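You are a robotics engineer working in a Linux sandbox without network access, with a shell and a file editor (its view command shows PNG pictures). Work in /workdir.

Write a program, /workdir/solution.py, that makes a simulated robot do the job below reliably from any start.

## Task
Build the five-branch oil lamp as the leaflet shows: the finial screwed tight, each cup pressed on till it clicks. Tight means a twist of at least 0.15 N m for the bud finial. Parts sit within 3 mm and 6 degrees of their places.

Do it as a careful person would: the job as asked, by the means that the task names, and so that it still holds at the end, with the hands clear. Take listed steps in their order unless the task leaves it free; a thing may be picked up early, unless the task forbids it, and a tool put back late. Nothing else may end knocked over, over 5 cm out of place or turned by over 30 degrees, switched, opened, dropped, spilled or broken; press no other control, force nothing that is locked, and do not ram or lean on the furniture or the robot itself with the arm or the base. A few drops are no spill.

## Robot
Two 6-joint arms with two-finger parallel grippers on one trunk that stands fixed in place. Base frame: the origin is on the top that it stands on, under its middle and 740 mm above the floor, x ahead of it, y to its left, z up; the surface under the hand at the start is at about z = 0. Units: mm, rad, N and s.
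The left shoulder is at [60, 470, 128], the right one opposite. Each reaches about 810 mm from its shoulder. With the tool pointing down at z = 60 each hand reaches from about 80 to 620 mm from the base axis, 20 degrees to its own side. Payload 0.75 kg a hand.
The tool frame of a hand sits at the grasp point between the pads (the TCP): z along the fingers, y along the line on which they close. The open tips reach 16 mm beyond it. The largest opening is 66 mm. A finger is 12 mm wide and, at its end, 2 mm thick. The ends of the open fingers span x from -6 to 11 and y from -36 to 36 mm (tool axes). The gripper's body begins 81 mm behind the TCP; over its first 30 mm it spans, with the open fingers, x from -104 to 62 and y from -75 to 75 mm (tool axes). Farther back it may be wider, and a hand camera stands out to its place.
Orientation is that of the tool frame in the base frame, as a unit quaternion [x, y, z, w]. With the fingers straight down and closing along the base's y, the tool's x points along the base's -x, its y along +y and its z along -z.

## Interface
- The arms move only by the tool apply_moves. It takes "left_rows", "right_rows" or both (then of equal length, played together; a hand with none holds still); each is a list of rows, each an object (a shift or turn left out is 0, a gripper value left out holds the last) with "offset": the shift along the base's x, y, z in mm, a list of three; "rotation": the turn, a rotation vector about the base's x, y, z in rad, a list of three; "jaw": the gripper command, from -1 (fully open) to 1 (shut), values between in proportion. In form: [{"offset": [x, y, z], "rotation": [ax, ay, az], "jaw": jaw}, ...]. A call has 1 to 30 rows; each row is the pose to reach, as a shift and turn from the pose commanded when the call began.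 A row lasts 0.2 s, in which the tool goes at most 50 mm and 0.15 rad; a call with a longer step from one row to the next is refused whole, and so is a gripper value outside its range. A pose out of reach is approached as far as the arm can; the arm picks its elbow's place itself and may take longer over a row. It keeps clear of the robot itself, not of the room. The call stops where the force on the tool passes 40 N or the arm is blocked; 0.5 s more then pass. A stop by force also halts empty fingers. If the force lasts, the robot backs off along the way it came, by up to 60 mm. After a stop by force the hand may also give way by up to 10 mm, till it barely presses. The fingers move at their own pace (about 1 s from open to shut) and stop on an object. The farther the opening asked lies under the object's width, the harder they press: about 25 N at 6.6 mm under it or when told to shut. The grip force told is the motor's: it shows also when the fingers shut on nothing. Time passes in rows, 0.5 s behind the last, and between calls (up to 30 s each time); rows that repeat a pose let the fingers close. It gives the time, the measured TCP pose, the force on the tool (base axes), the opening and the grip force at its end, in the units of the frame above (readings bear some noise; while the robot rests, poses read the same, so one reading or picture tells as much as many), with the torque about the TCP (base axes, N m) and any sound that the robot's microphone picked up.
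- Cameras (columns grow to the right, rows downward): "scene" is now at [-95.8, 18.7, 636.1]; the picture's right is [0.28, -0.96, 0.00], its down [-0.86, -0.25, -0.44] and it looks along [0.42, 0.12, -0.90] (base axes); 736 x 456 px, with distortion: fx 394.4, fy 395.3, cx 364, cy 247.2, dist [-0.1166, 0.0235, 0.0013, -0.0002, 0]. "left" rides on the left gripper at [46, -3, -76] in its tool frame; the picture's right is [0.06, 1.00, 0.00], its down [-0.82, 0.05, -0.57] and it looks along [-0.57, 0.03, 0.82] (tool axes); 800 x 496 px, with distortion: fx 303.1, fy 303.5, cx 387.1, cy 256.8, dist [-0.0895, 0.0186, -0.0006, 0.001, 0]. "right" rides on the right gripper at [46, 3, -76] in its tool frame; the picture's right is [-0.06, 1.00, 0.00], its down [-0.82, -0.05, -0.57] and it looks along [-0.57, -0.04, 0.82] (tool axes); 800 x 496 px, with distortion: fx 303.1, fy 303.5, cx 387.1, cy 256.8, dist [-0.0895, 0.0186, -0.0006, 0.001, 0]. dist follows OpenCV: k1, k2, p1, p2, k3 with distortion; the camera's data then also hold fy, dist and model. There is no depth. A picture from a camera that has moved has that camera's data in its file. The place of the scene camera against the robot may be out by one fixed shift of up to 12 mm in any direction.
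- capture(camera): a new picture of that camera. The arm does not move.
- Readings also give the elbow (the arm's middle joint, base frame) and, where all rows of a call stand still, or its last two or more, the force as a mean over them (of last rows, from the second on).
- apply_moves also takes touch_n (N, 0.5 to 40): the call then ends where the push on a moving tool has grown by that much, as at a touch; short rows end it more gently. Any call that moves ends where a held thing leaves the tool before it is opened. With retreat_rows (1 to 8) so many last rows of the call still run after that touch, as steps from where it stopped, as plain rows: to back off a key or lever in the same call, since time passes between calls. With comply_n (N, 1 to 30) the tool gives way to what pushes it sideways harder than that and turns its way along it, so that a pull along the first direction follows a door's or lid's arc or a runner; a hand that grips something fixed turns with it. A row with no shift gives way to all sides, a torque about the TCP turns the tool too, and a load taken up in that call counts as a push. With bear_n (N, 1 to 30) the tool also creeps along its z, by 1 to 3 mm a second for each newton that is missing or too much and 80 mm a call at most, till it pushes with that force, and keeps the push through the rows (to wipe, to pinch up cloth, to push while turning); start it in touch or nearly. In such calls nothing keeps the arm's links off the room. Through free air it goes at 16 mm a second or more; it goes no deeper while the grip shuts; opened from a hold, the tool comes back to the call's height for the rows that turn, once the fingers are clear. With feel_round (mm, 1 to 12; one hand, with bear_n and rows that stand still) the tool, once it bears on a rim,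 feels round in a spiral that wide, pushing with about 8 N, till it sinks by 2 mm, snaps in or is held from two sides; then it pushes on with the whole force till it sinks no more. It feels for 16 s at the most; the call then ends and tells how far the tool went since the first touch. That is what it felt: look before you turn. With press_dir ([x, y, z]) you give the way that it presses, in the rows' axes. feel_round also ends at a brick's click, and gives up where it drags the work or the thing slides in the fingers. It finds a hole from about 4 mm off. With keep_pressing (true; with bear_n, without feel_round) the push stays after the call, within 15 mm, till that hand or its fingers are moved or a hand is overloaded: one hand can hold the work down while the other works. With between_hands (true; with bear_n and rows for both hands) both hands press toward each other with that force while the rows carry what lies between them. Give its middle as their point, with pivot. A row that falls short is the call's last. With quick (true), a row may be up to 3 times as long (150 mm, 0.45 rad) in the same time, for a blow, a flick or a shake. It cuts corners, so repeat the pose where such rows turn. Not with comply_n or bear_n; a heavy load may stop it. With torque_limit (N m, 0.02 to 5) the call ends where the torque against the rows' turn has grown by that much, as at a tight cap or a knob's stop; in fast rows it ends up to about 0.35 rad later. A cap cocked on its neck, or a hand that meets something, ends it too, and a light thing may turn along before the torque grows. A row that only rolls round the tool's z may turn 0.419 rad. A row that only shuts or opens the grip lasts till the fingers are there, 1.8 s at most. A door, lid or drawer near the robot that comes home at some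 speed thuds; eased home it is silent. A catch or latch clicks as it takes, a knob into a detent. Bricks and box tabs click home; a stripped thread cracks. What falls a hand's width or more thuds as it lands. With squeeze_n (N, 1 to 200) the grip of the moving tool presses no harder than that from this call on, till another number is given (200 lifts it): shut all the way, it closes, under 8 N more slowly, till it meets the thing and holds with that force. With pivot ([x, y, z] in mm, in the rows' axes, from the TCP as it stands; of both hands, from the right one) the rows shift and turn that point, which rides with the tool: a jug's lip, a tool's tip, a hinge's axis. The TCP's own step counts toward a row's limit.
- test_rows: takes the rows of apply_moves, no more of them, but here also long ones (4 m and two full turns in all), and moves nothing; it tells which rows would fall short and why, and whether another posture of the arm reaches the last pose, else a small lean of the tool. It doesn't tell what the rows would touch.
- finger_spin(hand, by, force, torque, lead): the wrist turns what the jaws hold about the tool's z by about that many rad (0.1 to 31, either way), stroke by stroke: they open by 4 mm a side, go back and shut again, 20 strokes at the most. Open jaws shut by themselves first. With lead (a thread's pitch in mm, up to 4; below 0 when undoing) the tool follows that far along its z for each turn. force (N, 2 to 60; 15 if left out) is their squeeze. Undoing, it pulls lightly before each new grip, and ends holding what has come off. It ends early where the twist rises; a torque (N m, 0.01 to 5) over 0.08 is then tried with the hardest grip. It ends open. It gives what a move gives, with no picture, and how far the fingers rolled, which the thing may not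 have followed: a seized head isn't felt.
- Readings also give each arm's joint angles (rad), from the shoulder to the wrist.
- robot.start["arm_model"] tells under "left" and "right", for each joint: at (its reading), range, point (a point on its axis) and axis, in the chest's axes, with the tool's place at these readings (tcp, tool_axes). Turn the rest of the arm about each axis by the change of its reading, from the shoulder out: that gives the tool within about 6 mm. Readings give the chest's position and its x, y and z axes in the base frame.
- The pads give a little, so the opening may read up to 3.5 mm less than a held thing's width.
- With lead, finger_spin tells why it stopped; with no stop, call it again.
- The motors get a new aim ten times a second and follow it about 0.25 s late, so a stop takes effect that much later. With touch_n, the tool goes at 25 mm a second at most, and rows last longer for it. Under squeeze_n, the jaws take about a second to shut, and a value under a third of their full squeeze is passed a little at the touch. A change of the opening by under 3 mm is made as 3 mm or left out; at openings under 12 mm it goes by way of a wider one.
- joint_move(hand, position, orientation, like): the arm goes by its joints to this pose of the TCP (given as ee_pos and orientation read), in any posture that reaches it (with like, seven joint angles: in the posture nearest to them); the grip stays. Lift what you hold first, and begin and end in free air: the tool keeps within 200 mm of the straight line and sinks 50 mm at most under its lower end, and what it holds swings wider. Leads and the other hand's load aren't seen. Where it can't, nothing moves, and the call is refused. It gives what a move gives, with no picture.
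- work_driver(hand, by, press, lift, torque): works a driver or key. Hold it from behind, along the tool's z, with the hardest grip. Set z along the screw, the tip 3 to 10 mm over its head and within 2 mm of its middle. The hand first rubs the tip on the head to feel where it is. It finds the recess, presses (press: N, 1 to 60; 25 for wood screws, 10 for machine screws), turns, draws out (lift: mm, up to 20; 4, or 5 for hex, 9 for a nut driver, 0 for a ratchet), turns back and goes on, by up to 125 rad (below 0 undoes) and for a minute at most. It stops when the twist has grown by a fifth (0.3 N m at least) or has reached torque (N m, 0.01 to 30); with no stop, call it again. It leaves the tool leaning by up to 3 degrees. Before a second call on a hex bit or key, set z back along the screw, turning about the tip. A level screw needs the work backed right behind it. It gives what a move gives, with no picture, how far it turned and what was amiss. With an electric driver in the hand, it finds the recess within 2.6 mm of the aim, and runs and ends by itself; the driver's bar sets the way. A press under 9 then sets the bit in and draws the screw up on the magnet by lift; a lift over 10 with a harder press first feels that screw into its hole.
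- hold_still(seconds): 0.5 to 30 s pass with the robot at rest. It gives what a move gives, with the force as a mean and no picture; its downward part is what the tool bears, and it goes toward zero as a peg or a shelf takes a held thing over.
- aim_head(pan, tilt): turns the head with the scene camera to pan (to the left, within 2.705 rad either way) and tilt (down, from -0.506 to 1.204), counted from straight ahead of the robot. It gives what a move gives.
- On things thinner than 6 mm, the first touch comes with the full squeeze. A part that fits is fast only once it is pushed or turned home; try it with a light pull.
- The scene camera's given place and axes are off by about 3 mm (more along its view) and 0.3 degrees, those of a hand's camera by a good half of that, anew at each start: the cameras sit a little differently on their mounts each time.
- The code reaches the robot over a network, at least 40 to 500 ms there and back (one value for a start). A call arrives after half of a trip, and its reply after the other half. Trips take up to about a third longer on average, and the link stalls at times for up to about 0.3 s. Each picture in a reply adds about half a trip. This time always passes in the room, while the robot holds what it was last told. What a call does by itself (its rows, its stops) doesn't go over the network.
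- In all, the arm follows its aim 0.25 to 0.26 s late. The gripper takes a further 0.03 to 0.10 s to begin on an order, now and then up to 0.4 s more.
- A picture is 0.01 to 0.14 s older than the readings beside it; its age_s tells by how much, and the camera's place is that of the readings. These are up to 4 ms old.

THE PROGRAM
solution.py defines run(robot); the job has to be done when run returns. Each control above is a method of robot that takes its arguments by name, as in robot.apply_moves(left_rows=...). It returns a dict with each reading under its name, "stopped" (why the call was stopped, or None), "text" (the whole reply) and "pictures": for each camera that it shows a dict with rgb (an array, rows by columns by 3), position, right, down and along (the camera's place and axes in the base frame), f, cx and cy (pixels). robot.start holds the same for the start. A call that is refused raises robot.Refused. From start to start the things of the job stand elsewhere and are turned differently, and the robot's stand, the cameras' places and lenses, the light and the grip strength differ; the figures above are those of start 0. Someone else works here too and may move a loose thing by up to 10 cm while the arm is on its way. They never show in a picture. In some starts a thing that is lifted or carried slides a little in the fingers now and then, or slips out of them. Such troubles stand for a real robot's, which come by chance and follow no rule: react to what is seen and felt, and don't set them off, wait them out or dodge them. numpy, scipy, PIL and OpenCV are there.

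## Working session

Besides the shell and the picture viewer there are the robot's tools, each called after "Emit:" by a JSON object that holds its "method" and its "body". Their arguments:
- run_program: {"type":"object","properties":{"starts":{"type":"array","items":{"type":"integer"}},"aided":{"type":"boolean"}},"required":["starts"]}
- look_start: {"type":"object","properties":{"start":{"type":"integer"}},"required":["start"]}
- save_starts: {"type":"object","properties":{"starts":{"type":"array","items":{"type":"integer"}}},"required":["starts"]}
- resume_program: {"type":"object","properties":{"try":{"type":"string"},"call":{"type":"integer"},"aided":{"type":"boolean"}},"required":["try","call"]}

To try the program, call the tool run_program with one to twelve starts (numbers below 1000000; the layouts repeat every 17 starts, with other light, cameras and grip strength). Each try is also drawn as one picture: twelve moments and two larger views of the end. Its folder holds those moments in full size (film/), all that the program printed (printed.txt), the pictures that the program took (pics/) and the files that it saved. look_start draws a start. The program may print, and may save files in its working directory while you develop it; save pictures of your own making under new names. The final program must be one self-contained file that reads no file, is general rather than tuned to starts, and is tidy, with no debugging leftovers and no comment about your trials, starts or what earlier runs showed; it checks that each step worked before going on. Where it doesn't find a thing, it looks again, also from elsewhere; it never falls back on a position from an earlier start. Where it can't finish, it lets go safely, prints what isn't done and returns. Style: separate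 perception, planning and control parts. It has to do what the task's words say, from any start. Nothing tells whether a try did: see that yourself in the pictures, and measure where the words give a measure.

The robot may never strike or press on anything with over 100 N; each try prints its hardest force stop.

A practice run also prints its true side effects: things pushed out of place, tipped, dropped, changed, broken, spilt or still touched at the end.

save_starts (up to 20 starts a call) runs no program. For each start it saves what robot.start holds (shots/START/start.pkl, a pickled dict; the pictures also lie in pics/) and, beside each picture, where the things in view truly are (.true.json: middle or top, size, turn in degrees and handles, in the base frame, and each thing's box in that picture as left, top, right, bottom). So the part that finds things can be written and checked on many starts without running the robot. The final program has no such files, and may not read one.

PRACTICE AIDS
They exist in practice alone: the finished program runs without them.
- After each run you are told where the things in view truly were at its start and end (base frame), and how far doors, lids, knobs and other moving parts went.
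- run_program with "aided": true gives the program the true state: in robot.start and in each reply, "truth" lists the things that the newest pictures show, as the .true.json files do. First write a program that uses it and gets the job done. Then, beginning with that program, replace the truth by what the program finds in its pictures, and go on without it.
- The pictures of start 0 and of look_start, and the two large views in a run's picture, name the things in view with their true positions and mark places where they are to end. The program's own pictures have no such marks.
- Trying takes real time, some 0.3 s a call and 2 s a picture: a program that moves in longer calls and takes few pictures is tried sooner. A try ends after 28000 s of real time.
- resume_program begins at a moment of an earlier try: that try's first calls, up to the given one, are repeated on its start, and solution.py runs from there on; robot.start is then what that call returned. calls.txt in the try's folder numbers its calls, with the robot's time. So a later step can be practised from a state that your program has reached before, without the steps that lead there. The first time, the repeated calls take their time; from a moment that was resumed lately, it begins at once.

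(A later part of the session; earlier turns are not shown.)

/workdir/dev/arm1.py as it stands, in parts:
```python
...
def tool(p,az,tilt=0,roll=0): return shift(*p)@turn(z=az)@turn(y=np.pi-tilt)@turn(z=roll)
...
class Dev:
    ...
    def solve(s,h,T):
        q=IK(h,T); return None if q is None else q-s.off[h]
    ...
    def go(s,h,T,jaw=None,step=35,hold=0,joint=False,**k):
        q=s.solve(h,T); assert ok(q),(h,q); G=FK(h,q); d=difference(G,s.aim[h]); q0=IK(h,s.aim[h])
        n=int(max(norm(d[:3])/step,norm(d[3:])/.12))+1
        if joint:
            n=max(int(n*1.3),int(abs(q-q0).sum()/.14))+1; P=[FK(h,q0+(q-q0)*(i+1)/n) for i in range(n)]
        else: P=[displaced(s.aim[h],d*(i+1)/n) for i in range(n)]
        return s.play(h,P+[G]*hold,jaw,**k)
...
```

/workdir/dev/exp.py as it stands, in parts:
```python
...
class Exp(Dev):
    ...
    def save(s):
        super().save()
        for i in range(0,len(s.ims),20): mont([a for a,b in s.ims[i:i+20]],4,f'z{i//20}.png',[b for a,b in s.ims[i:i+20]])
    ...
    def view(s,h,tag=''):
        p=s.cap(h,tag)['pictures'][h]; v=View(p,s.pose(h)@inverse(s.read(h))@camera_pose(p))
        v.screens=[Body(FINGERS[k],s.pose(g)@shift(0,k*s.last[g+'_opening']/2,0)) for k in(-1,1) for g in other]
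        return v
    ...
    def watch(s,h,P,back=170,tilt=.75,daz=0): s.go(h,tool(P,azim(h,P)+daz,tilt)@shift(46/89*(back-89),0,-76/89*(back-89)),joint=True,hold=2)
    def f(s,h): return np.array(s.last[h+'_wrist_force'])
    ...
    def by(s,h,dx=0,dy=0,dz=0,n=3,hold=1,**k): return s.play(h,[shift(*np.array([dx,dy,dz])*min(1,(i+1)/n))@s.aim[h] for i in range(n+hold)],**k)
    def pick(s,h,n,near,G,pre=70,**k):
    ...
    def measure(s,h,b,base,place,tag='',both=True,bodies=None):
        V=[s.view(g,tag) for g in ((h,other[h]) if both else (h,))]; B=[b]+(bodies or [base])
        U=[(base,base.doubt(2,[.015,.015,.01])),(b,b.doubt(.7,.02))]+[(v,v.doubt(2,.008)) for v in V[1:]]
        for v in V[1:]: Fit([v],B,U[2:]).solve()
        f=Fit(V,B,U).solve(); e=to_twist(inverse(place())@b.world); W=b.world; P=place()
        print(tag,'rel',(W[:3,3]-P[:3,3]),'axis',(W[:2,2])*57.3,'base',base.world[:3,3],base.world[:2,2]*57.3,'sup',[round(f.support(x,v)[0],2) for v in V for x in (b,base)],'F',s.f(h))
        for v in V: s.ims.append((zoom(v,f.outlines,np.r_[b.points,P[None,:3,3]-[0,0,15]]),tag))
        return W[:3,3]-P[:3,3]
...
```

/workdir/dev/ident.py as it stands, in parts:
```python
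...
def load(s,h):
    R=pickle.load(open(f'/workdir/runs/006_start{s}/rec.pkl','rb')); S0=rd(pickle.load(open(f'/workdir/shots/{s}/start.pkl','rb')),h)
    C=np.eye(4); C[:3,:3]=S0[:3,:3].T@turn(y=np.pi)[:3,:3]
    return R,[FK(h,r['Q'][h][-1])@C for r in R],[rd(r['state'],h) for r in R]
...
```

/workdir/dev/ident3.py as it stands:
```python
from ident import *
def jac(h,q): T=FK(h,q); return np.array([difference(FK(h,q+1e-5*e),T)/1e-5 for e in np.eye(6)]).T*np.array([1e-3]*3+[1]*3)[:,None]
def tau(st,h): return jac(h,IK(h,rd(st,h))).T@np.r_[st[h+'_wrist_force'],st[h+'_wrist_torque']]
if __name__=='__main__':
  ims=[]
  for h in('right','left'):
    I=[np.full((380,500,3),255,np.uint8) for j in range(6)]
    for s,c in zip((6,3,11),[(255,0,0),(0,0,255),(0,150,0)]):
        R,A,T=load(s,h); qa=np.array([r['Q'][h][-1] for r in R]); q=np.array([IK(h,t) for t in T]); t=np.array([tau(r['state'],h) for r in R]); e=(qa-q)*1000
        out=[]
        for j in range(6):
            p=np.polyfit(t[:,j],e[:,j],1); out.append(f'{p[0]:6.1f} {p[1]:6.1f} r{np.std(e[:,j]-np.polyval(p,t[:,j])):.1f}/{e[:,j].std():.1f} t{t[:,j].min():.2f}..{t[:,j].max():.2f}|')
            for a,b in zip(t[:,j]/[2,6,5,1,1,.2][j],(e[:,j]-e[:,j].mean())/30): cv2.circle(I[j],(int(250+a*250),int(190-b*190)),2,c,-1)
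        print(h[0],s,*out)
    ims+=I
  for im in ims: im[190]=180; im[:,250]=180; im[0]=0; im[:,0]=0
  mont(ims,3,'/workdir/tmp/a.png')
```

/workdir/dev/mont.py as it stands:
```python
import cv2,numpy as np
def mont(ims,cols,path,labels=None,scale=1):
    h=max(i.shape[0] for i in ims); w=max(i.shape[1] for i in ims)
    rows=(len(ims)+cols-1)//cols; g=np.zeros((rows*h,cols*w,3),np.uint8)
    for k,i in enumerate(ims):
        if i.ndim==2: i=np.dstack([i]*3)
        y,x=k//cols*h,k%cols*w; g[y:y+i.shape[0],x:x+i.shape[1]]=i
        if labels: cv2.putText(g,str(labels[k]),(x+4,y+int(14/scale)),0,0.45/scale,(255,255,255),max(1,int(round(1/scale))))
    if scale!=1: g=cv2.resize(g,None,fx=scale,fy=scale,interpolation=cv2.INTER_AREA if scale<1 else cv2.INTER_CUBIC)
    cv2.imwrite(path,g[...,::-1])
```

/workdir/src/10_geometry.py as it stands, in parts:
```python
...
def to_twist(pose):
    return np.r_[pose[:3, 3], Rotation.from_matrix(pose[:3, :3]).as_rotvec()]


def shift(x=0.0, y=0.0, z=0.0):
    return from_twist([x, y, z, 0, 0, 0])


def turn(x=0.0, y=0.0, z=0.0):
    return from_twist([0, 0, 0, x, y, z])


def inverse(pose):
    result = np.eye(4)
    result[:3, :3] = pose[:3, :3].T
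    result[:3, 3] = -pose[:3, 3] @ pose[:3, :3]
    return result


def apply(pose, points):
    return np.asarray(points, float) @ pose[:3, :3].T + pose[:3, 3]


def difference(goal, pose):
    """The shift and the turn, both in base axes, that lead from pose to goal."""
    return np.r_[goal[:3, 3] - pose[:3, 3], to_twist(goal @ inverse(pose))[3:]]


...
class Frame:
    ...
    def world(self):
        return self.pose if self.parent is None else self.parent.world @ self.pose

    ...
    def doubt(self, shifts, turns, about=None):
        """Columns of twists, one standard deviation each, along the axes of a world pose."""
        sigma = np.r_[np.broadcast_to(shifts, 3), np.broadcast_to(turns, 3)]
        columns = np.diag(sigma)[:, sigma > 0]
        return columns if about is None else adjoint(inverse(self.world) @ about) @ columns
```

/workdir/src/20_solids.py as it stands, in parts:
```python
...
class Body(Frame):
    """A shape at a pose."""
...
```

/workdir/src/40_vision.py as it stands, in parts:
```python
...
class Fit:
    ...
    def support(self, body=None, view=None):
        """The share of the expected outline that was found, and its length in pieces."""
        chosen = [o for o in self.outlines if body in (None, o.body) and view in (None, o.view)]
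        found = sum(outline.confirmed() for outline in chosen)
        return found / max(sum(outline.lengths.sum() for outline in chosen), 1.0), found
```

View /workdir/tmp/a.png

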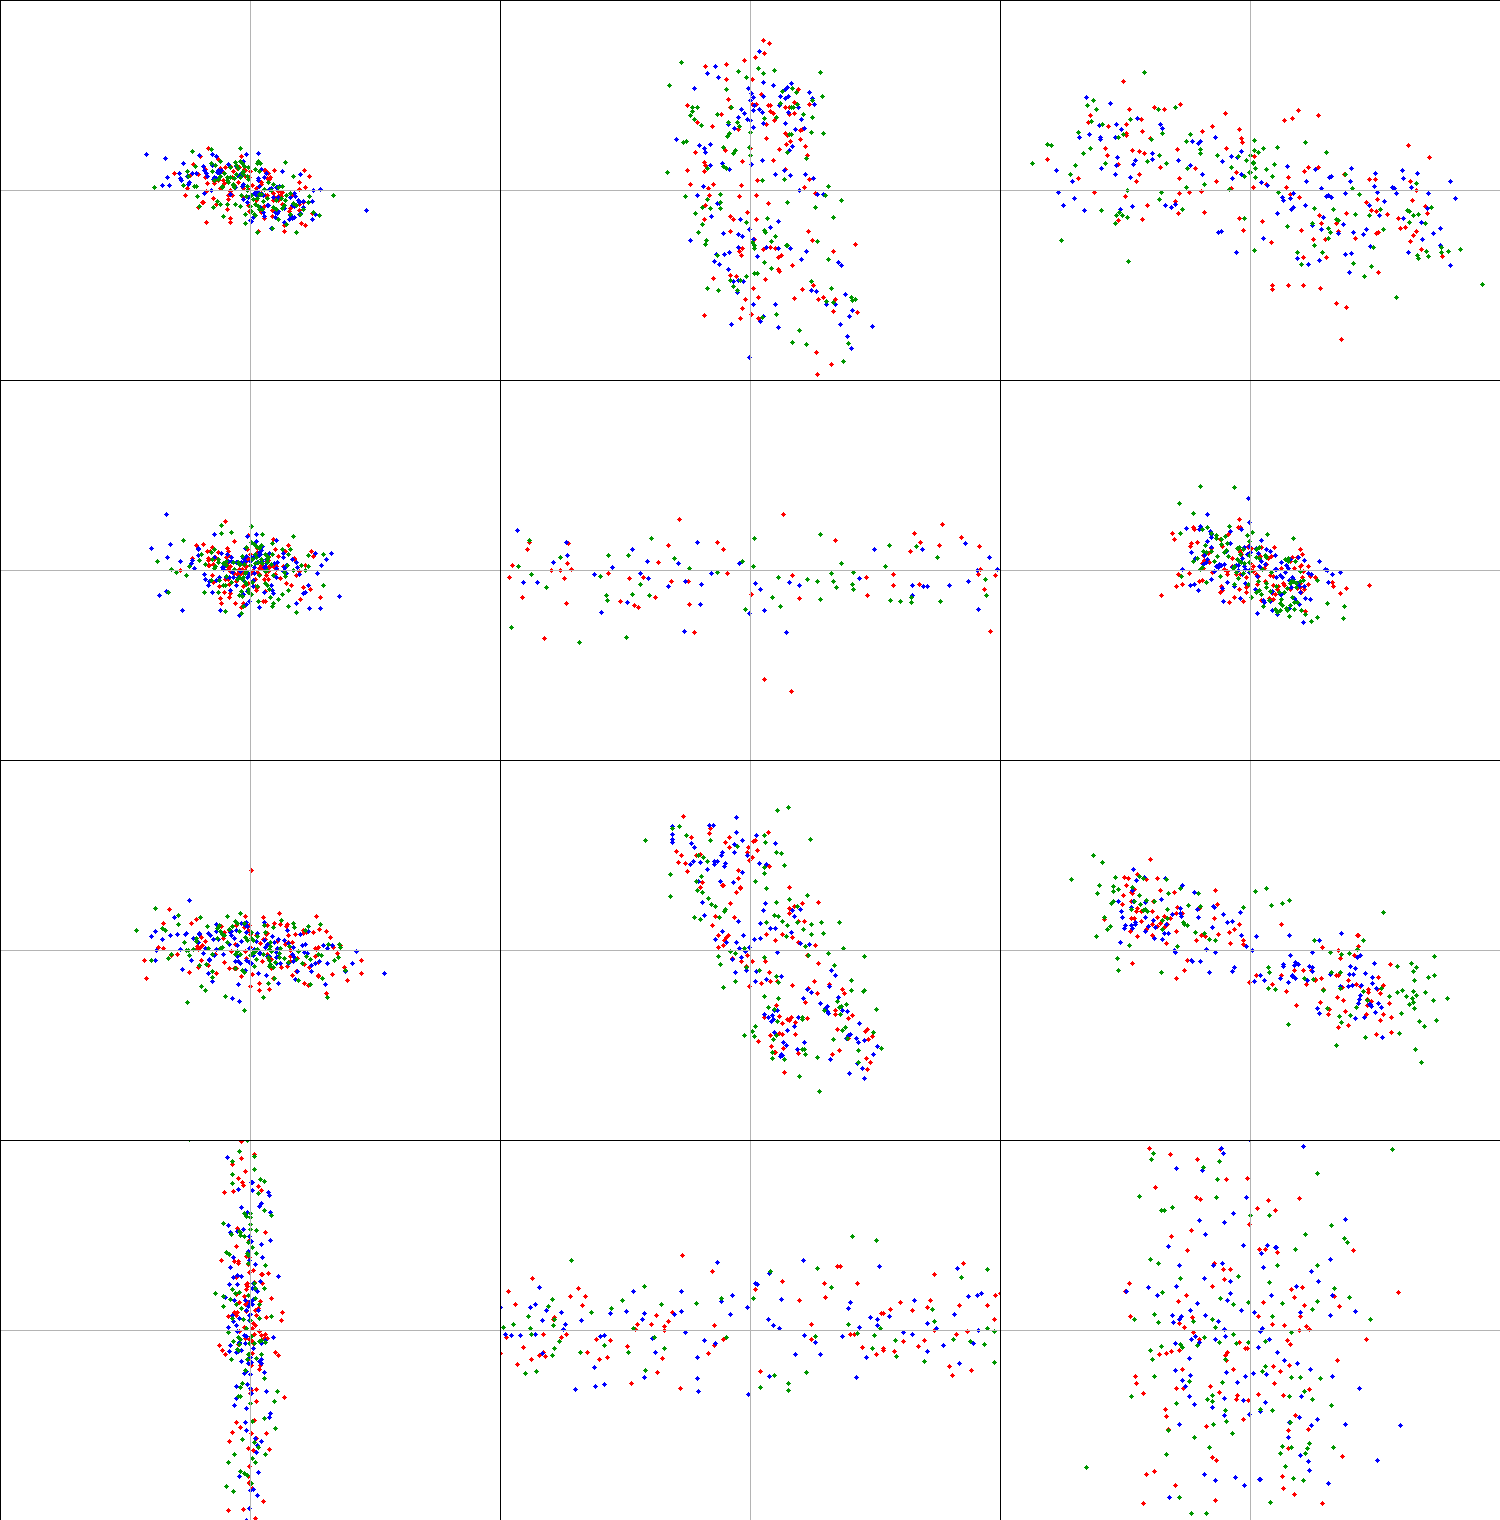

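```bash
cd /workdir/dev; cat > ident4.py <<'E'
from ident3 import *
for h in('right','left'):
    E=[];W=[];P=[];Q=[]
    for s in (6,3,11):
        R,A,T=load(s,h); qa=np.array([r['Q'][h][-1] for r in R]); q=np.array([IK(h,t) for t in T]); w=np.array([np.r_[r['state'][h+'_wrist_force'],r['state'][h+'_wrist_torque']] for r in R]); e=(qa-q)*1000
        p=np.array([difference(a,t) for a,t in zip(A,T)])*[1,1,1,1000,1000,1000]
        Rz=[turn(z=lib0.SIDE[h]*x[0])[:3,:3] for x in q]; p=np.array([np.r_[a[:3]@r,a[3:]@r] for a,r in zip(p,Rz)]); w=np.array([np.r_[a[:3]@r,a[3:]@r] for a,r in zip(w,Rz)])
        E.append(e-e.mean(0));W.append(w-w.mean(0));P.append(p-p.mean(0));Q.append(q-q.mean(0))
        if s==6 and h=='right':
            for i in range(40): print(R[i]['kind'],(p[i]-p.mean(0)).round(1),w[i],(e[i]-e.mean(0)).round(0))
    E,W,P,Q=map(np.concatenate,(E,W,P,Q)); X=np.c_[W,Q[:,1:3]]
    for Y in (E,P):
        c=np.linalg.lstsq(X,Y,rcond=None)[0]; print(h,Y.std(0),(Y-X@c).std(0)); print(c.T)
    print(W.std(0))
E
python ident4.py
```

```text
('start', 0) [ 4.4  1.4 -4.6 -0.3 11.3  5.7] [-7.07  0.33 -2.9  -0.05 -0.17 -0.04] [  3.  24. -19.  -0.   6.  -2.]
('hold', 0.5) [ 4.3  1.4 -4.6 -0.3 11.3  5.7] [-5.75 -0.78 -2.6  -0.09 -0.05 -0.1 ] [  3.  23. -18.  -0.   6.  -2.]
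('hold', 1) [ 4.2  1.3 -4.6 -1.2  9.5  5.6] [-4.79 -0.37 -2.1  -0.05 -0.05 -0.01] [  3.  21. -16.  -1.   4.  -2.]
('hold', 2) [ 4.1  1.2 -4.5 -1.2  9.5  5.6] [-4.02  1.06 -1.4  -0.   -0.04 -0.07] [  3.  21. -15.  -1.   4.  -3.]
('hold', 4) [ 3.9  1.2 -4.3 -1.2  9.5  5.6] [-3.53  0.17 -0.6  -0.03 -0.03  0.  ] [  3.  20. -15.  -1.   4.  -3.]
('hold', 8) [ 3.7  1.  -3.8 -1.2  9.5  5.6] [-3.48 -0.05  0.4  -0.04 -0.03 -0.08] [  3.  20. -16.  -1.   6.  -3.]
('hold', 16) [ 3.5  0.9 -3.  -0.2  6.9  5.5] [-1.67  0.43 -0.5   0.03  0.01 -0.04] [  2.  17. -15.   0.   5.  -4.]
('move', np.int64(4)) [ 1.7 -0.5 -1.9  1.4  4.8  2.1] [-10.13  -1.27  -6.1    0.07  -0.25   0.06] [-2. 10. -7.  2.  3. -4.]
('hold', 0.5) [ 1.6 -0.6 -2.5  1.5  4.8  0.3] [-8.96 -0.95 -4.9   0.06 -0.21  0.05] [-2.  9. -4.  2.  0. -3.]
('hold', 3) [ 1.3 -0.7 -3.   0.6  7.5  0.3] [-6.7  -1.02 -4.8   0.1  -0.12  0.  ] [-2.  9. -3.  1.  2. -2.]
('move', np.int64(4)) [-1.7 -0.5 -5.   1.  19.2  3.5] [ 4.1   0.55  3.5  -0.08 -0.25  0.  ] [-2.  6.  8.  1.  5. -5.]
('move', np.int64(2)) [-1.7  1.6  2.4  1.5 -5.1  0.9] [ 1.14  0.04 -1.6  -0.08 -0.21  0.  ] [ 3. -9.  5.  1. -1.  2.]
('move', np.int64(4)) [ -4.3   2.5   5.4   1.8 -10.1   6.9] [10.7  -0.44  3.   -0.07 -0.22 -0.08] [  5. -20.  10.   2.   0.  -2.]
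('hold', 0.5) [ -4.1   2.4   5.3   3.6 -10.9   6.9] [10.5   0.29  2.   -0.03 -0.19 -0.05] [  4. -20.  10.   3.  -1.  -3.]
('move', np.int64(1)) [-3.9  2.2  2.4  0.2  4.5  7.1] [10.74  0.26  3.1  -0.02 -0.18 -0.05] [  5. -10.   5.   0.   9.  -2.]
('move', np.int64(2)) [ 1.1 -1.1 -5.7 -2.9 16.7 -3.6] [-5.62 -0.13 -0.4   0.05 -0.08 -0.04] [-1. 14. -1. -3.  3.  2.]
('move', np.int64(2)) [ 1.9  0.2 -4.5 -2.3  2.3  1.9] [-12.    -0.75  -4.5    0.07   0.21   0.05] [  1.   7.   5.  -2. -10.  -0.]
('hold', 0.5) [ 1.4  0.2 -4.7 -1.5  4.1  1.9] [-10.68  -0.3   -3.7    0.09   0.24   0.02] [ 1.  6.  7. -1. -9. -1.]
('hold', 3) [ 0.6 -0.1 -5.2 -0.7  5.9  1.9] [-3.71 -0.23  0.    0.08  0.22  0.04] [  0.   4.  11.  -1. -10.  -2.]
('move', np.int64(2)) [ 0.1  0.7 -7.5  3.6 19.2  1.5] [-1.38 -0.37  1.   -0.08 -0.11  0.  ] [-0. 12.  8.  4. -1. -1.]
('move', np.int64(4)) [ 0.1 -0.5 -6.5  1.7 16.1 -4.5] [-1.83  0.95  1.9  -0.02  0.1   0.01] [-2. 10.  7.  2. -1.  3.]
('move', np.int64(1)) [ -1.8  -0.2   8.7  -0.7 -35.   -2.7] [ 0.37  0.81 -4.   -0.02  0.17  0.04] [  0. -28.  12.  -1. -19.   2.]
('hold', 0.5) [ -2.   -0.4   7.6  -0.9 -30.5  -2.7] [ 1.03 -0.32 -2.9  -0.01  0.21 -0.01] [ -0. -26.  13.  -2. -17.   2.]
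('move', np.int64(2)) [ -2.1  -1.1   4.1   2.1 -16.   -2.6] [ 5.47  0.95 -0.3  -0.01  0.26  0.02] [ -3. -17.  12.   2. -11.  -1.]
('move', np.int64(4)) [ 1.  -1.1 -8.6  1.5 17.7 -7.4] [-0.36 -0.04  3.8  -0.12  0.21  0.01] [-3. 13.  9.  2. -5.  4.]
('move', np.int64(2)) [ 1.6  1.  -5.1 -0.3 10.3  6.4] [-10.74  -0.14  -5.1    0.04   0.03  -0.01] [ 2. 12. -0.  0. -1. -4.]
('hold', 0.5) [ 1.4  0.9 -5.2 -0.3 10.3  6.4] [-7.94  0.22 -3.4   0.05  0.08 -0.01] [ 2. 11.  2.  1. -2. -5.]
('hold', 3) [ 1.   0.9 -5.2 -1.9 11.2  4.5] [-6.44  0.28 -2.5   0.03  0.09 -0.02] [ 3. 10.  3. -1. -1. -2.]
('move', np.int64(4)) [ 1.4  0.3 -8.4  2.1 22.8  1. ] [ 2.09  0.29  3.2  -0.05  0.14 -0.04] [-1. 19. -0.  3.  4. -1.]
('move', np.int64(2)) [ 2.2  1.3 -7.9 -2.1 15.7  7.2] [-2.8  -0.19  0.9  -0.07  0.14 -0.02] [ 3. 17.  1. -2. -2. -4.]
('move', np.int64(4)) [ 2.8 -0.3 -3.1  0.3  4.9 -4.3] [-10.56   0.36  -4.    -0.09   0.26   0.  ] [-1. 13. -8.  0.  0.  3.]
('hold', 0.5) [ 2.5 -0.3 -3.3  0.3  4.9 -4.3] [-9.2   0.43 -4.2  -0.09  0.22 -0.04] [-1. 12. -6.  0. -1.  3.]
('move', np.int64(1)) [ 0.8 -1.  -3.9  0.3 12.3 -4.8] [5.15 0.31 4.6  0.04 0.24 0.02] [-3. 11. -2.  1.  4.  3.]
('move', np.int64(1)) [ 0.5 -0.9 -4.2 -0.6 12.1  4.2] [-4.1   0.92 -0.8  -0.07 -0.18 -0.06] [-2. 10.  0.  1.  3. -6.]
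('move', np.int64(2)) [-3.1 -0.   5.7  1.3 -6.5 -7.5] [ 6.67  0.71  0.4  -0.03 -0.19  0.  ] [ -1. -14.   2.   2.   6.   7.]
('hold', 0.5) [-2.2  0.3  5.5  2.1 -9.3 -4.9] [ 3.13  0.77 -1.4   0.   -0.27  0.03] [ -1. -13.   0.   3.   3.   4.]
('hold', 3) [-2.2  0.3  4.9  2.1 -9.3 -4.9] [ 2.94 -0.42 -1.2   0.01 -0.15  0.04] [ -1. -13.   3.   3.   1.   4.]
('move', np.int64(4)) [-1.6  0.1  5.3 -6.  -8.6  2.9] [-5.06 -0.93 -6.3   0.09 -0.19 -0.02] [  3. -10.  -3.  -5.   5.  -1.]
('move', np.int64(1)) [ -3.5  -1.4   7.2   0.  -14.7   0.1] [13.82  1.2   6.8  -0.03  0.19 -0.07] [ -4. -20.   5.   1.   1.  -4.]
('move', np.int64(4)) [-4.4  1.2  5.3 -1.2 -1.1  2.6] [11.36 -0.19  4.7   0.07 -0.26 -0.03] [  3. -14.   2.  -1.  12.   0.]
right [ 2.91 12.72  7.24  2.89  4.86  3.76] [2.41 4.23 5.53 2.3  3.74 3.22]
[[  0.06  -1.88  -0.14   5.7   -0.39  -3.43 -25.19  -4.24]
 [ -2.7    0.22   3.77  -0.21  -5.3  -24.67  53.68  30.59]
 [ -0.13   0.07   1.42  -1.77  -7.58  16.96 -54.98 -31.27]
 [  0.01  -0.06   0.05 -25.02  -1.28  -8.49  16.65  -1.49]
 [  0.07  -0.18   0.16   5.44 -13.47 -11.98  49.27  15.12]
 [  0.11  -0.18  -0.19  -4.56   0.64  53.13 -15.97   2.56]]
right [ 2.18  1.11  5.31  2.68 12.59  4.23] [0.8  0.91 1.55 2.17 4.16 3.48]
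[[ -0.3    0.09   0.15  -0.42   3.35  -3.49   9.19   8.6 ]
 [  0.03  -0.82  -0.05  -2.54  -0.4   -2.76  -7.56  -3.13]
 [  1.2   -0.12  -2.06   0.18   4.76   6.61  -7.78  -5.78]
 [  0.05  -0.08  -0.04 -24.99  -0.85  -2.8   -3.87  -8.17]
 [ -2.72   0.11   5.29   2.61 -26.15 -15.24  41.67  15.04]
 [ -0.08  -1.73   0.1    9.23  -1.48 -58.31  -6.12   1.05]]
[7.32 0.66 3.76 0.06 0.21 0.03]
left [ 3.12 11.56  6.82 16.17  5.08 17.04] [ 2.85  3.13  3.54 14.99  4.46 15.85]
[[  0.17   0.89  -0.21   5.25   0.44  -1.54  -1.9   22.83]
 [ -1.74  -0.33   3.09   1.18 -10.41   5.46  23.65  39.88]
 [  0.67   0.04   1.23   1.89  -6.85  -6.49 -36.83 -45.71]
 [ -0.47   5.58   1.42  41.54  -4.81   5.16  43.48  18.76]
 [ -0.01   0.11   0.24  -7.4   -9.43  -0.31  31.86  29.87]
 [  0.5   -5.57  -1.52 -40.62   4.31 -31.29 -49.41  -4.69]]
left [ 1.8   1.21  5.61  2.78 13.02  3.73] [0.78 1.07 1.26 2.63 3.55 3.29]
[[ -0.26  -0.04  -0.15  -0.49   2.39   2.26   8.24  11.91]
 [ -0.05  -0.65   0.05  -4.3   -0.22   0.99  -5.94  -4.94]
 [  0.53   0.16  -2.03  -0.18   9.25   0.05  -2.78  -5.5 ]
 [  0.04  -0.63   0.03  -5.73   0.03  20.22   8.94  17.58]
 [ -1.14  -0.19   4.65  -1.87 -27.03  -0.34  15.24  25.58]
 [ -0.03  -1.97  -0.06 -12.55  -0.61 -14.29 -29.66  -5.64]]
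[5.41 0.83 3.01 0.05 0.23 0.03]
```

```bash
cd /workdir; cat > solution.py <<'E'
import sys; sys.path.insert(0,'/workdir/dev')
from exp import *
def run(robot):
    d=Exp(robot)
    try: main(d)
    finally: d.save()
def main(d):
    foot=Body(FOOT,shift(241,-44)@turn(z=np.radians(175))); h='left'
    B=[foot]+[Body(x,shift(z=z),foot) for x,z in((BULB,40),(HUB,84),(BANDED,115),(BOWL,167))]
    grip=tool([34,0,15],0,-.5)@shift(-2.5,0,-11)
    b=d.pick(h,'branch',[164,133,0],lambda b:(b.world if b.world[2,3]>1 else b.world@turn(z=2.46)@turn(y=.26)@shift(-36,0,0))@grip,pre=50)
    place=lambda:B[2].world@SOCKETS[4]
    G=lambda z,x=0:place()@shift(x,0,13+z)@inverse(b.pose)
    d.go(h,G(20,90),joint=True); d.go(h,G(12,30),step=15,hold=3); v=d.view(h); f=Fit([v],B,[(foot,foot.doubt(3,[.01,.01,.03]))],[b]).solve(); print(f.support(),foot.pose)
    d.watch('right',place()[:3,3],back=200,tilt=.6,daz=.9)
    d.go(h,G(10,0),step=8,hold=2); d.measure(h,b,foot,place,'first',bodies=B); d.go(h,G(4),step=3); d.measure(h,b,foot,place,'second',bodies=B)
    for i in range(22):
        tip=apply(b.world,[0,0,-13]); e=place()[:3,3]-tip; print('   sink',-e,to_twist(inverse(place())@b.world)[3:]*57.3,d.f(h))
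        if -e[2]<-4: break
        lat=norm(e[:2]); dz=-1.5 if -e[2]>1+2*lat or lat<.35 or -e[2]<-1.5 else 0
        d.by(h,*(.7*e[:2] if -e[2]>-1.5 else (0,0)),dz,n=1,hold=1)
        if -e[2]<1 and i%3==0: d.measure(h,b,foot,place,'touch',bodies=B)
    d.measure(h,b,foot,place,'in',bodies=B)
E
```

```text
(no output)
```

Emit:
{"method": "resume_program", "body": {"try": "013_start6", "call": 362, "aided": true}}

```text
start 6: the program ran to its end; ended at 732 s after 46 calls; force stops 0; side effects: lamp branch is still touched; picture: runs/014_start6/film.png
truly, at the start (base frame, mm): lamp foot middle [200.0, -12.0, 100.0], turned 55.0 degrees; bulb stem middle [503.0, 254.0, 22.0], turned 129.0 degrees; five-hole hub middle [491.0, 103.0, 16.0], turned -92.0 degrees; banded stem middle [317.0, -132.0, 26.0], turned -136.0 degrees; top bowl middle [353.0, -202.0, 11.0], turned 13.0 degrees; scroll branch middle [374.0, 145.0, 14.0], turned -28.0 degrees; scroll branch middle [164.0, 133.0, 14.0], turned 141.0 degrees; scroll branch middle [280.0, 355.0, 8.0], turned -176.0 degrees; scroll branch middle [343.0, 8.0, 14.0], turned -124.0 degrees; scroll branch middle [209.0, 234.0, 14.0], turned -129.0 degrees; bud finial middle [186.0, -161.0, 26.0], turned 12.0 degrees; wick cup middle [395.0, -87.0, 13.0], turned 165.0 degrees; wick cup middle [389.0, -320.0, 13.0], turned -147.0 degrees; wick cup middle [448.0, -14.0, 13.0], turned 81.0 degrees; wick cup middle [229.0, -322.0, 13.0], turned 139.0 degrees; wick cup middle [470.0, -365.0, 13.0], turned -177.0 degrees
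truly, at the end (base frame, mm): lamp foot middle [239.0, -43.0, 100.0], turned 50.0 degrees; bulb stem middle [239.0, -43.0, 62.0], turned 34.0 degrees; five-hole hub middle [239.0, -42.0, 99.0], turned 175.0 degrees; banded stem middle [239.0, -42.0, 141.0], turned 176.0 degrees; top bowl middle [240.0, -42.0, 178.0], turned -23.0 degrees; scroll branch middle [374.0, 145.0, 14.0], turned -28.0 degrees; scroll branch middle [227.0, 13.0, 118.0], turned 103.0 degrees; scroll branch middle [280.0, 355.0, 8.0], turned -176.0 degrees; scroll branch middle [343.0, 8.0, 14.0], turned -124.0 degrees; scroll branch middle [209.0, 234.0, 14.0], turned -129.0 degrees; bud finial middle [239.0, -43.0, 215.0], turned -87.0 degrees; wick cup middle [395.0, -87.0, 13.0], turned 165.0 degrees; wick cup middle [389.0, -320.0, 13.0], turned -147.0 degrees; wick cup middle [448.0, -14.0, 13.0], turned 81.0 degrees; wick cup middle [229.0, -322.0, 13.0], turned 139.0 degrees; wick cup middle [470.0, -365.0, 13.0], turned -177.0 degrees
ld (np.float64(0.9343887620785556), np.float64(192.60305043414058)) [-0.93  1.8   0.48 -0.15  0.63 -0.12]
(np.float64(0.8757993411405693), np.float64(632.1933906484363)) [[ -1.    -0.09  -0.   240.78]
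 [  0.09  -1.     0.   -44.9 ]
 [ -0.     0.     1.     0.71]
 [  0.     0.     0.     1.  ]]
first rel [-1.66  4.62 18.36] axis [ 0.5  -1.58] base [241.02 -44.99   0.56] [-0.02  0.04] sup [np.float64(0.83), np.float64(0.82), np.float64(0.93), np.float64(0.91)] F [-2.5 10.7 -3. ]
second rel [-0.68  2.36 16.45] axis [ 0.35 -1.28] base [241.08 -44.94   0.97] [-0.02  0.05] sup [np.float64(0.81), np.float64(0.83), np.float64(0.89), np.float64(0.91)] F [0.6 0.5 3.7]
   sink [-0.76  2.65  3.45] [ 0.07 -1.38 -0.34] [0.6 0.5 3.7]
   sink [-0.68  3.27  1.11] [-0.02 -1.64 -0.23] [-2.   4.7 -0.4]
   sink [-0.45  1.69 -0.41] [-0.04 -1.8  -0.23] [-3.1  8.7 -1.4]
   sink [-0.31  0.33 -1.31] [ 0.05 -1.73 -0.24] [-3.3  9.7 -1.8]
touch rel [-0.3  -0.37 11.79] axis [ 0.55 -1.78] base [241.11 -44.85   0.94] [-0.01  0.05] sup [np.float64(0.86), np.float64(0.81), np.float64(0.95), np.float64(0.92)] F [-3.   8.4 -1.2]
   sink [-0.43  0.03 -1.21] [ 0.14 -1.91 -0.21] [-3.   8.4 -1.2]
   sink [ 0.2  -1.07 -1.39] [ 0.14 -1.9  -0.22] [-4.1 11.7 -1.7]
   sink [ 0.1  -1.16 -1.32] [ 0.21 -1.99 -0.25] [-2.5  7.4 -1.9]
touch rel [ 0.11 -1.64 11.88] axis [ 0.57 -1.8 ] base [241.   -45.01   0.79] [0.   0.06] sup [np.float64(0.86), np.float64(0.81), np.float64(0.92), np.float64(0.92)] F [-0.8  3.3 -0.3]
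   sink [-0.03 -1.23 -1.11] [ 0.14 -1.94 -0.21] [-0.8  3.3 -0.3]
   sink [-0.03 -1.23 -1.11] [ 0.14 -1.94 -0.21] [-0.2  2.7  0.7]
   sink [-0.02 -1.23 -1.21] [ 0.14 -1.94 -0.21] [ 1.4 -1.6  2.4]
touch rel [-0.06 -0.68 10.44] axis [ 0.62 -1.89] base [241.01 -44.93   0.77] [-0.01  0.05] sup [np.float64(0.86), np.float64(0.83), np.float64(0.87), np.float64(0.92)] F [ 1.5 -9.3  1.7]
   sink [-0.2  -0.25 -2.55] [ 0.17 -2.04 -0.18] [ 1.5 -9.3  1.7]
   sink [-0.19 -0.14 -2.75] [ 0.17 -2.04 -0.18] [-0.2 -2.9  0.5]
   sink [-0.1   0.07 -2.92] [ 0.18 -1.88 -0.16] [ 2.  -4.6  2.2]
touch rel [ 0.1 -0.5  8.4] axis [ 0.52 -1.64] base [240.93 -44.82   1.03] [-0.01  0.02] sup [np.float64(0.86), np.float64(0.81), np.float64(0.93), np.float64(0.92)] F [ 2.5 -7.1  2.9]
   sink [-0.02 -0.12 -4.59] [ 0.14 -1.74 -0.08] [ 2.5 -7.1  2.9]
in rel [ 0.07 -0.54  8.24] axis [ 0.49 -1.62] base [240.81 -44.74   1.06] [-0.01  0.01] sup [np.float64(0.85), np.float64(0.78), np.float64(0.9), np.float64(0.92)] F [ 2.5 -7.1  2.9]
```

View /workdir/runs/014_start6/z0.png

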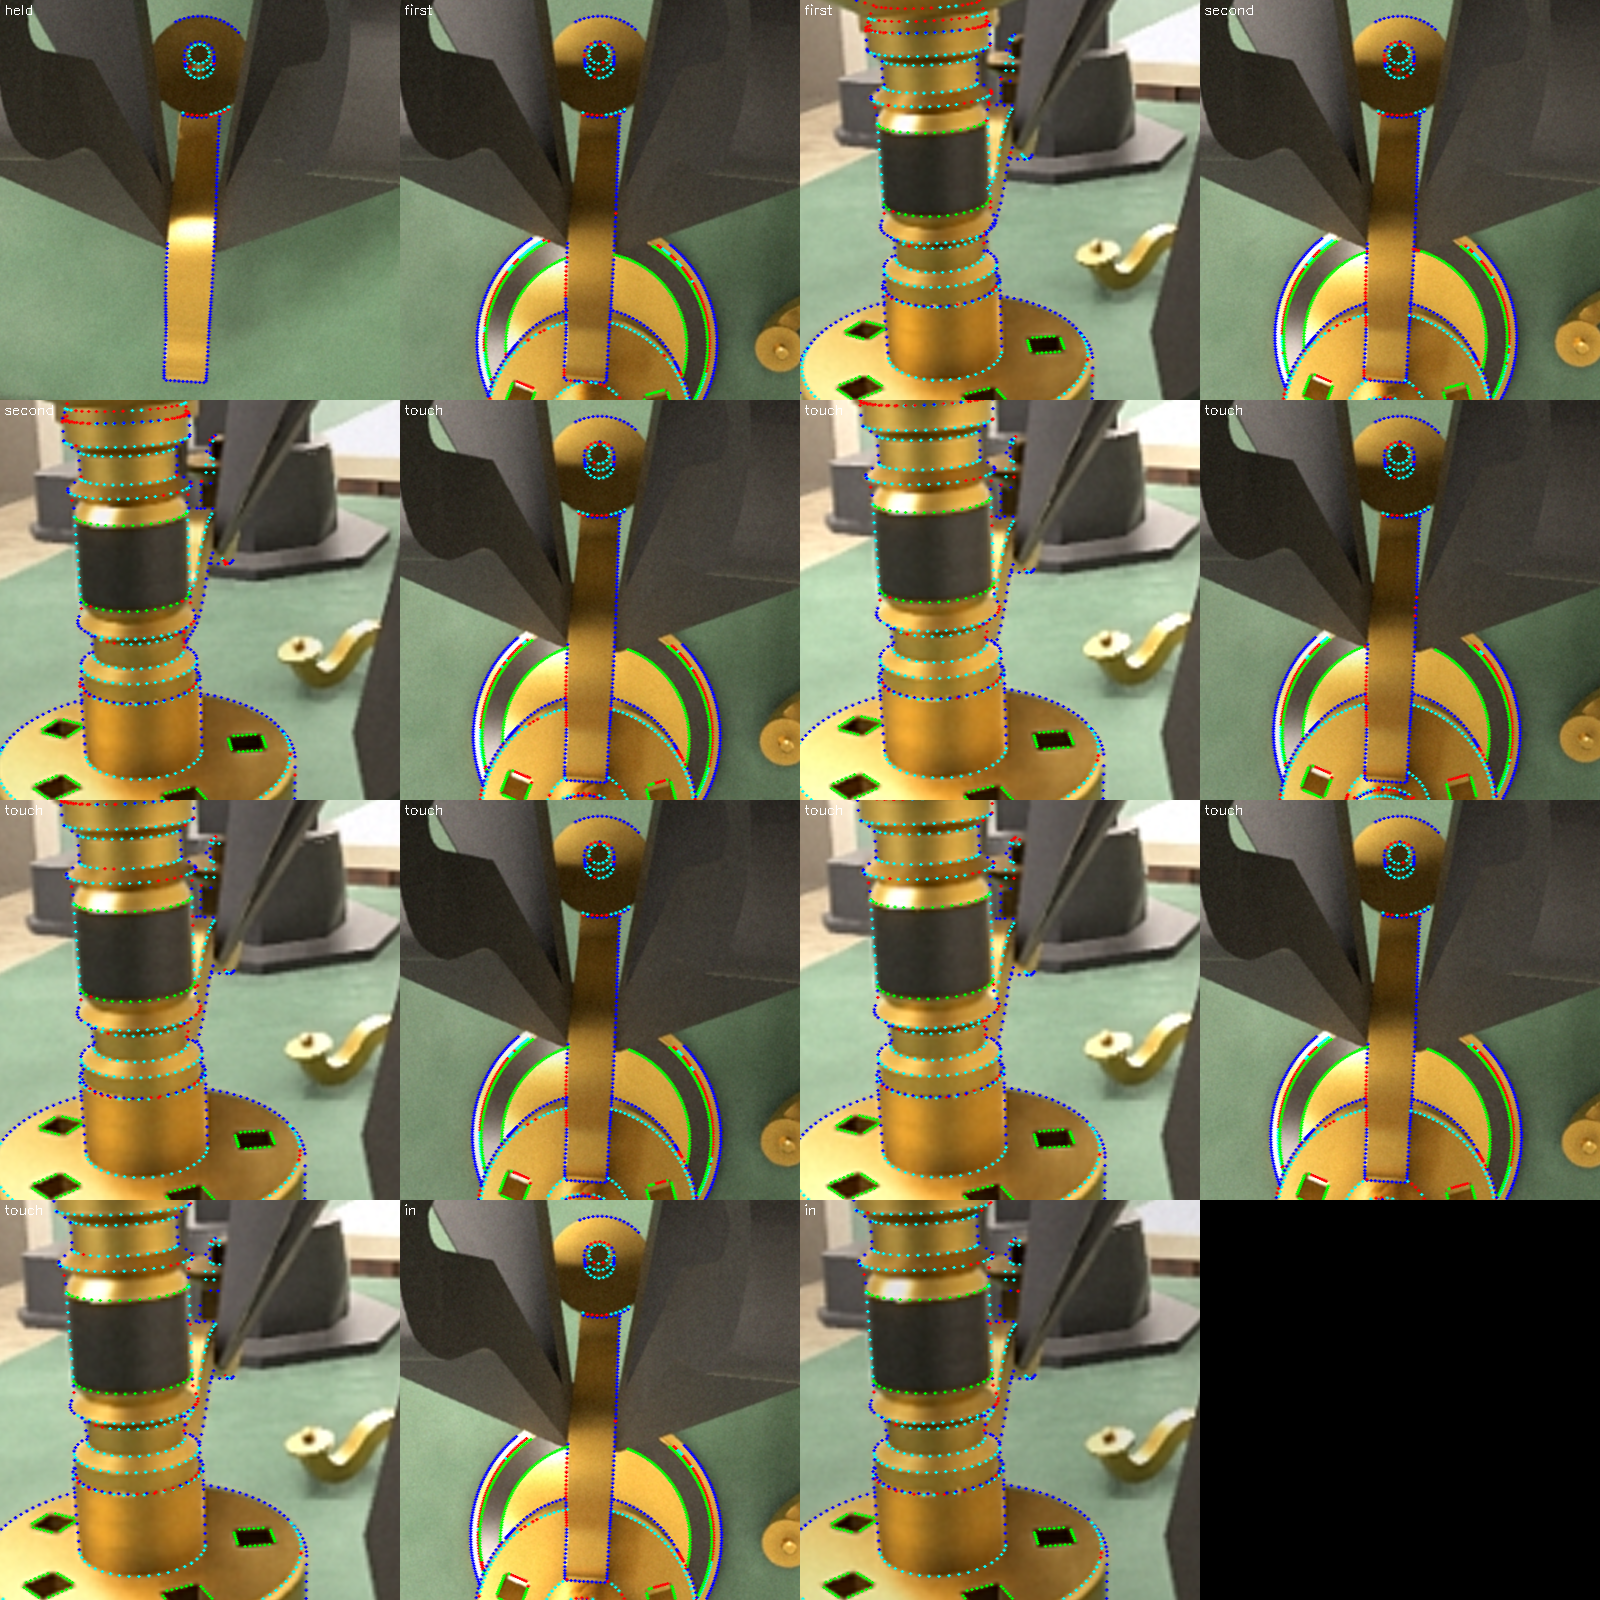

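```bash
cd /workdir/runs/014_start6; tail -1 calls.txt; ls pics | tail -4; python -c "
import pickle,sys; sys.path.insert(0,'/workdir/dev')
from mont import mont
L=pickle.load(open('log.pkl','rb')); mont([l['pic']['rgb'][::-1,::-1] for l in (L[1],L[3],L[6],L[7])],2,'/workdir/tmp/a.png')"
```

```text
408 731.6 s capture
466_left.json
466_left.png
467_right.json
467_right.png
```

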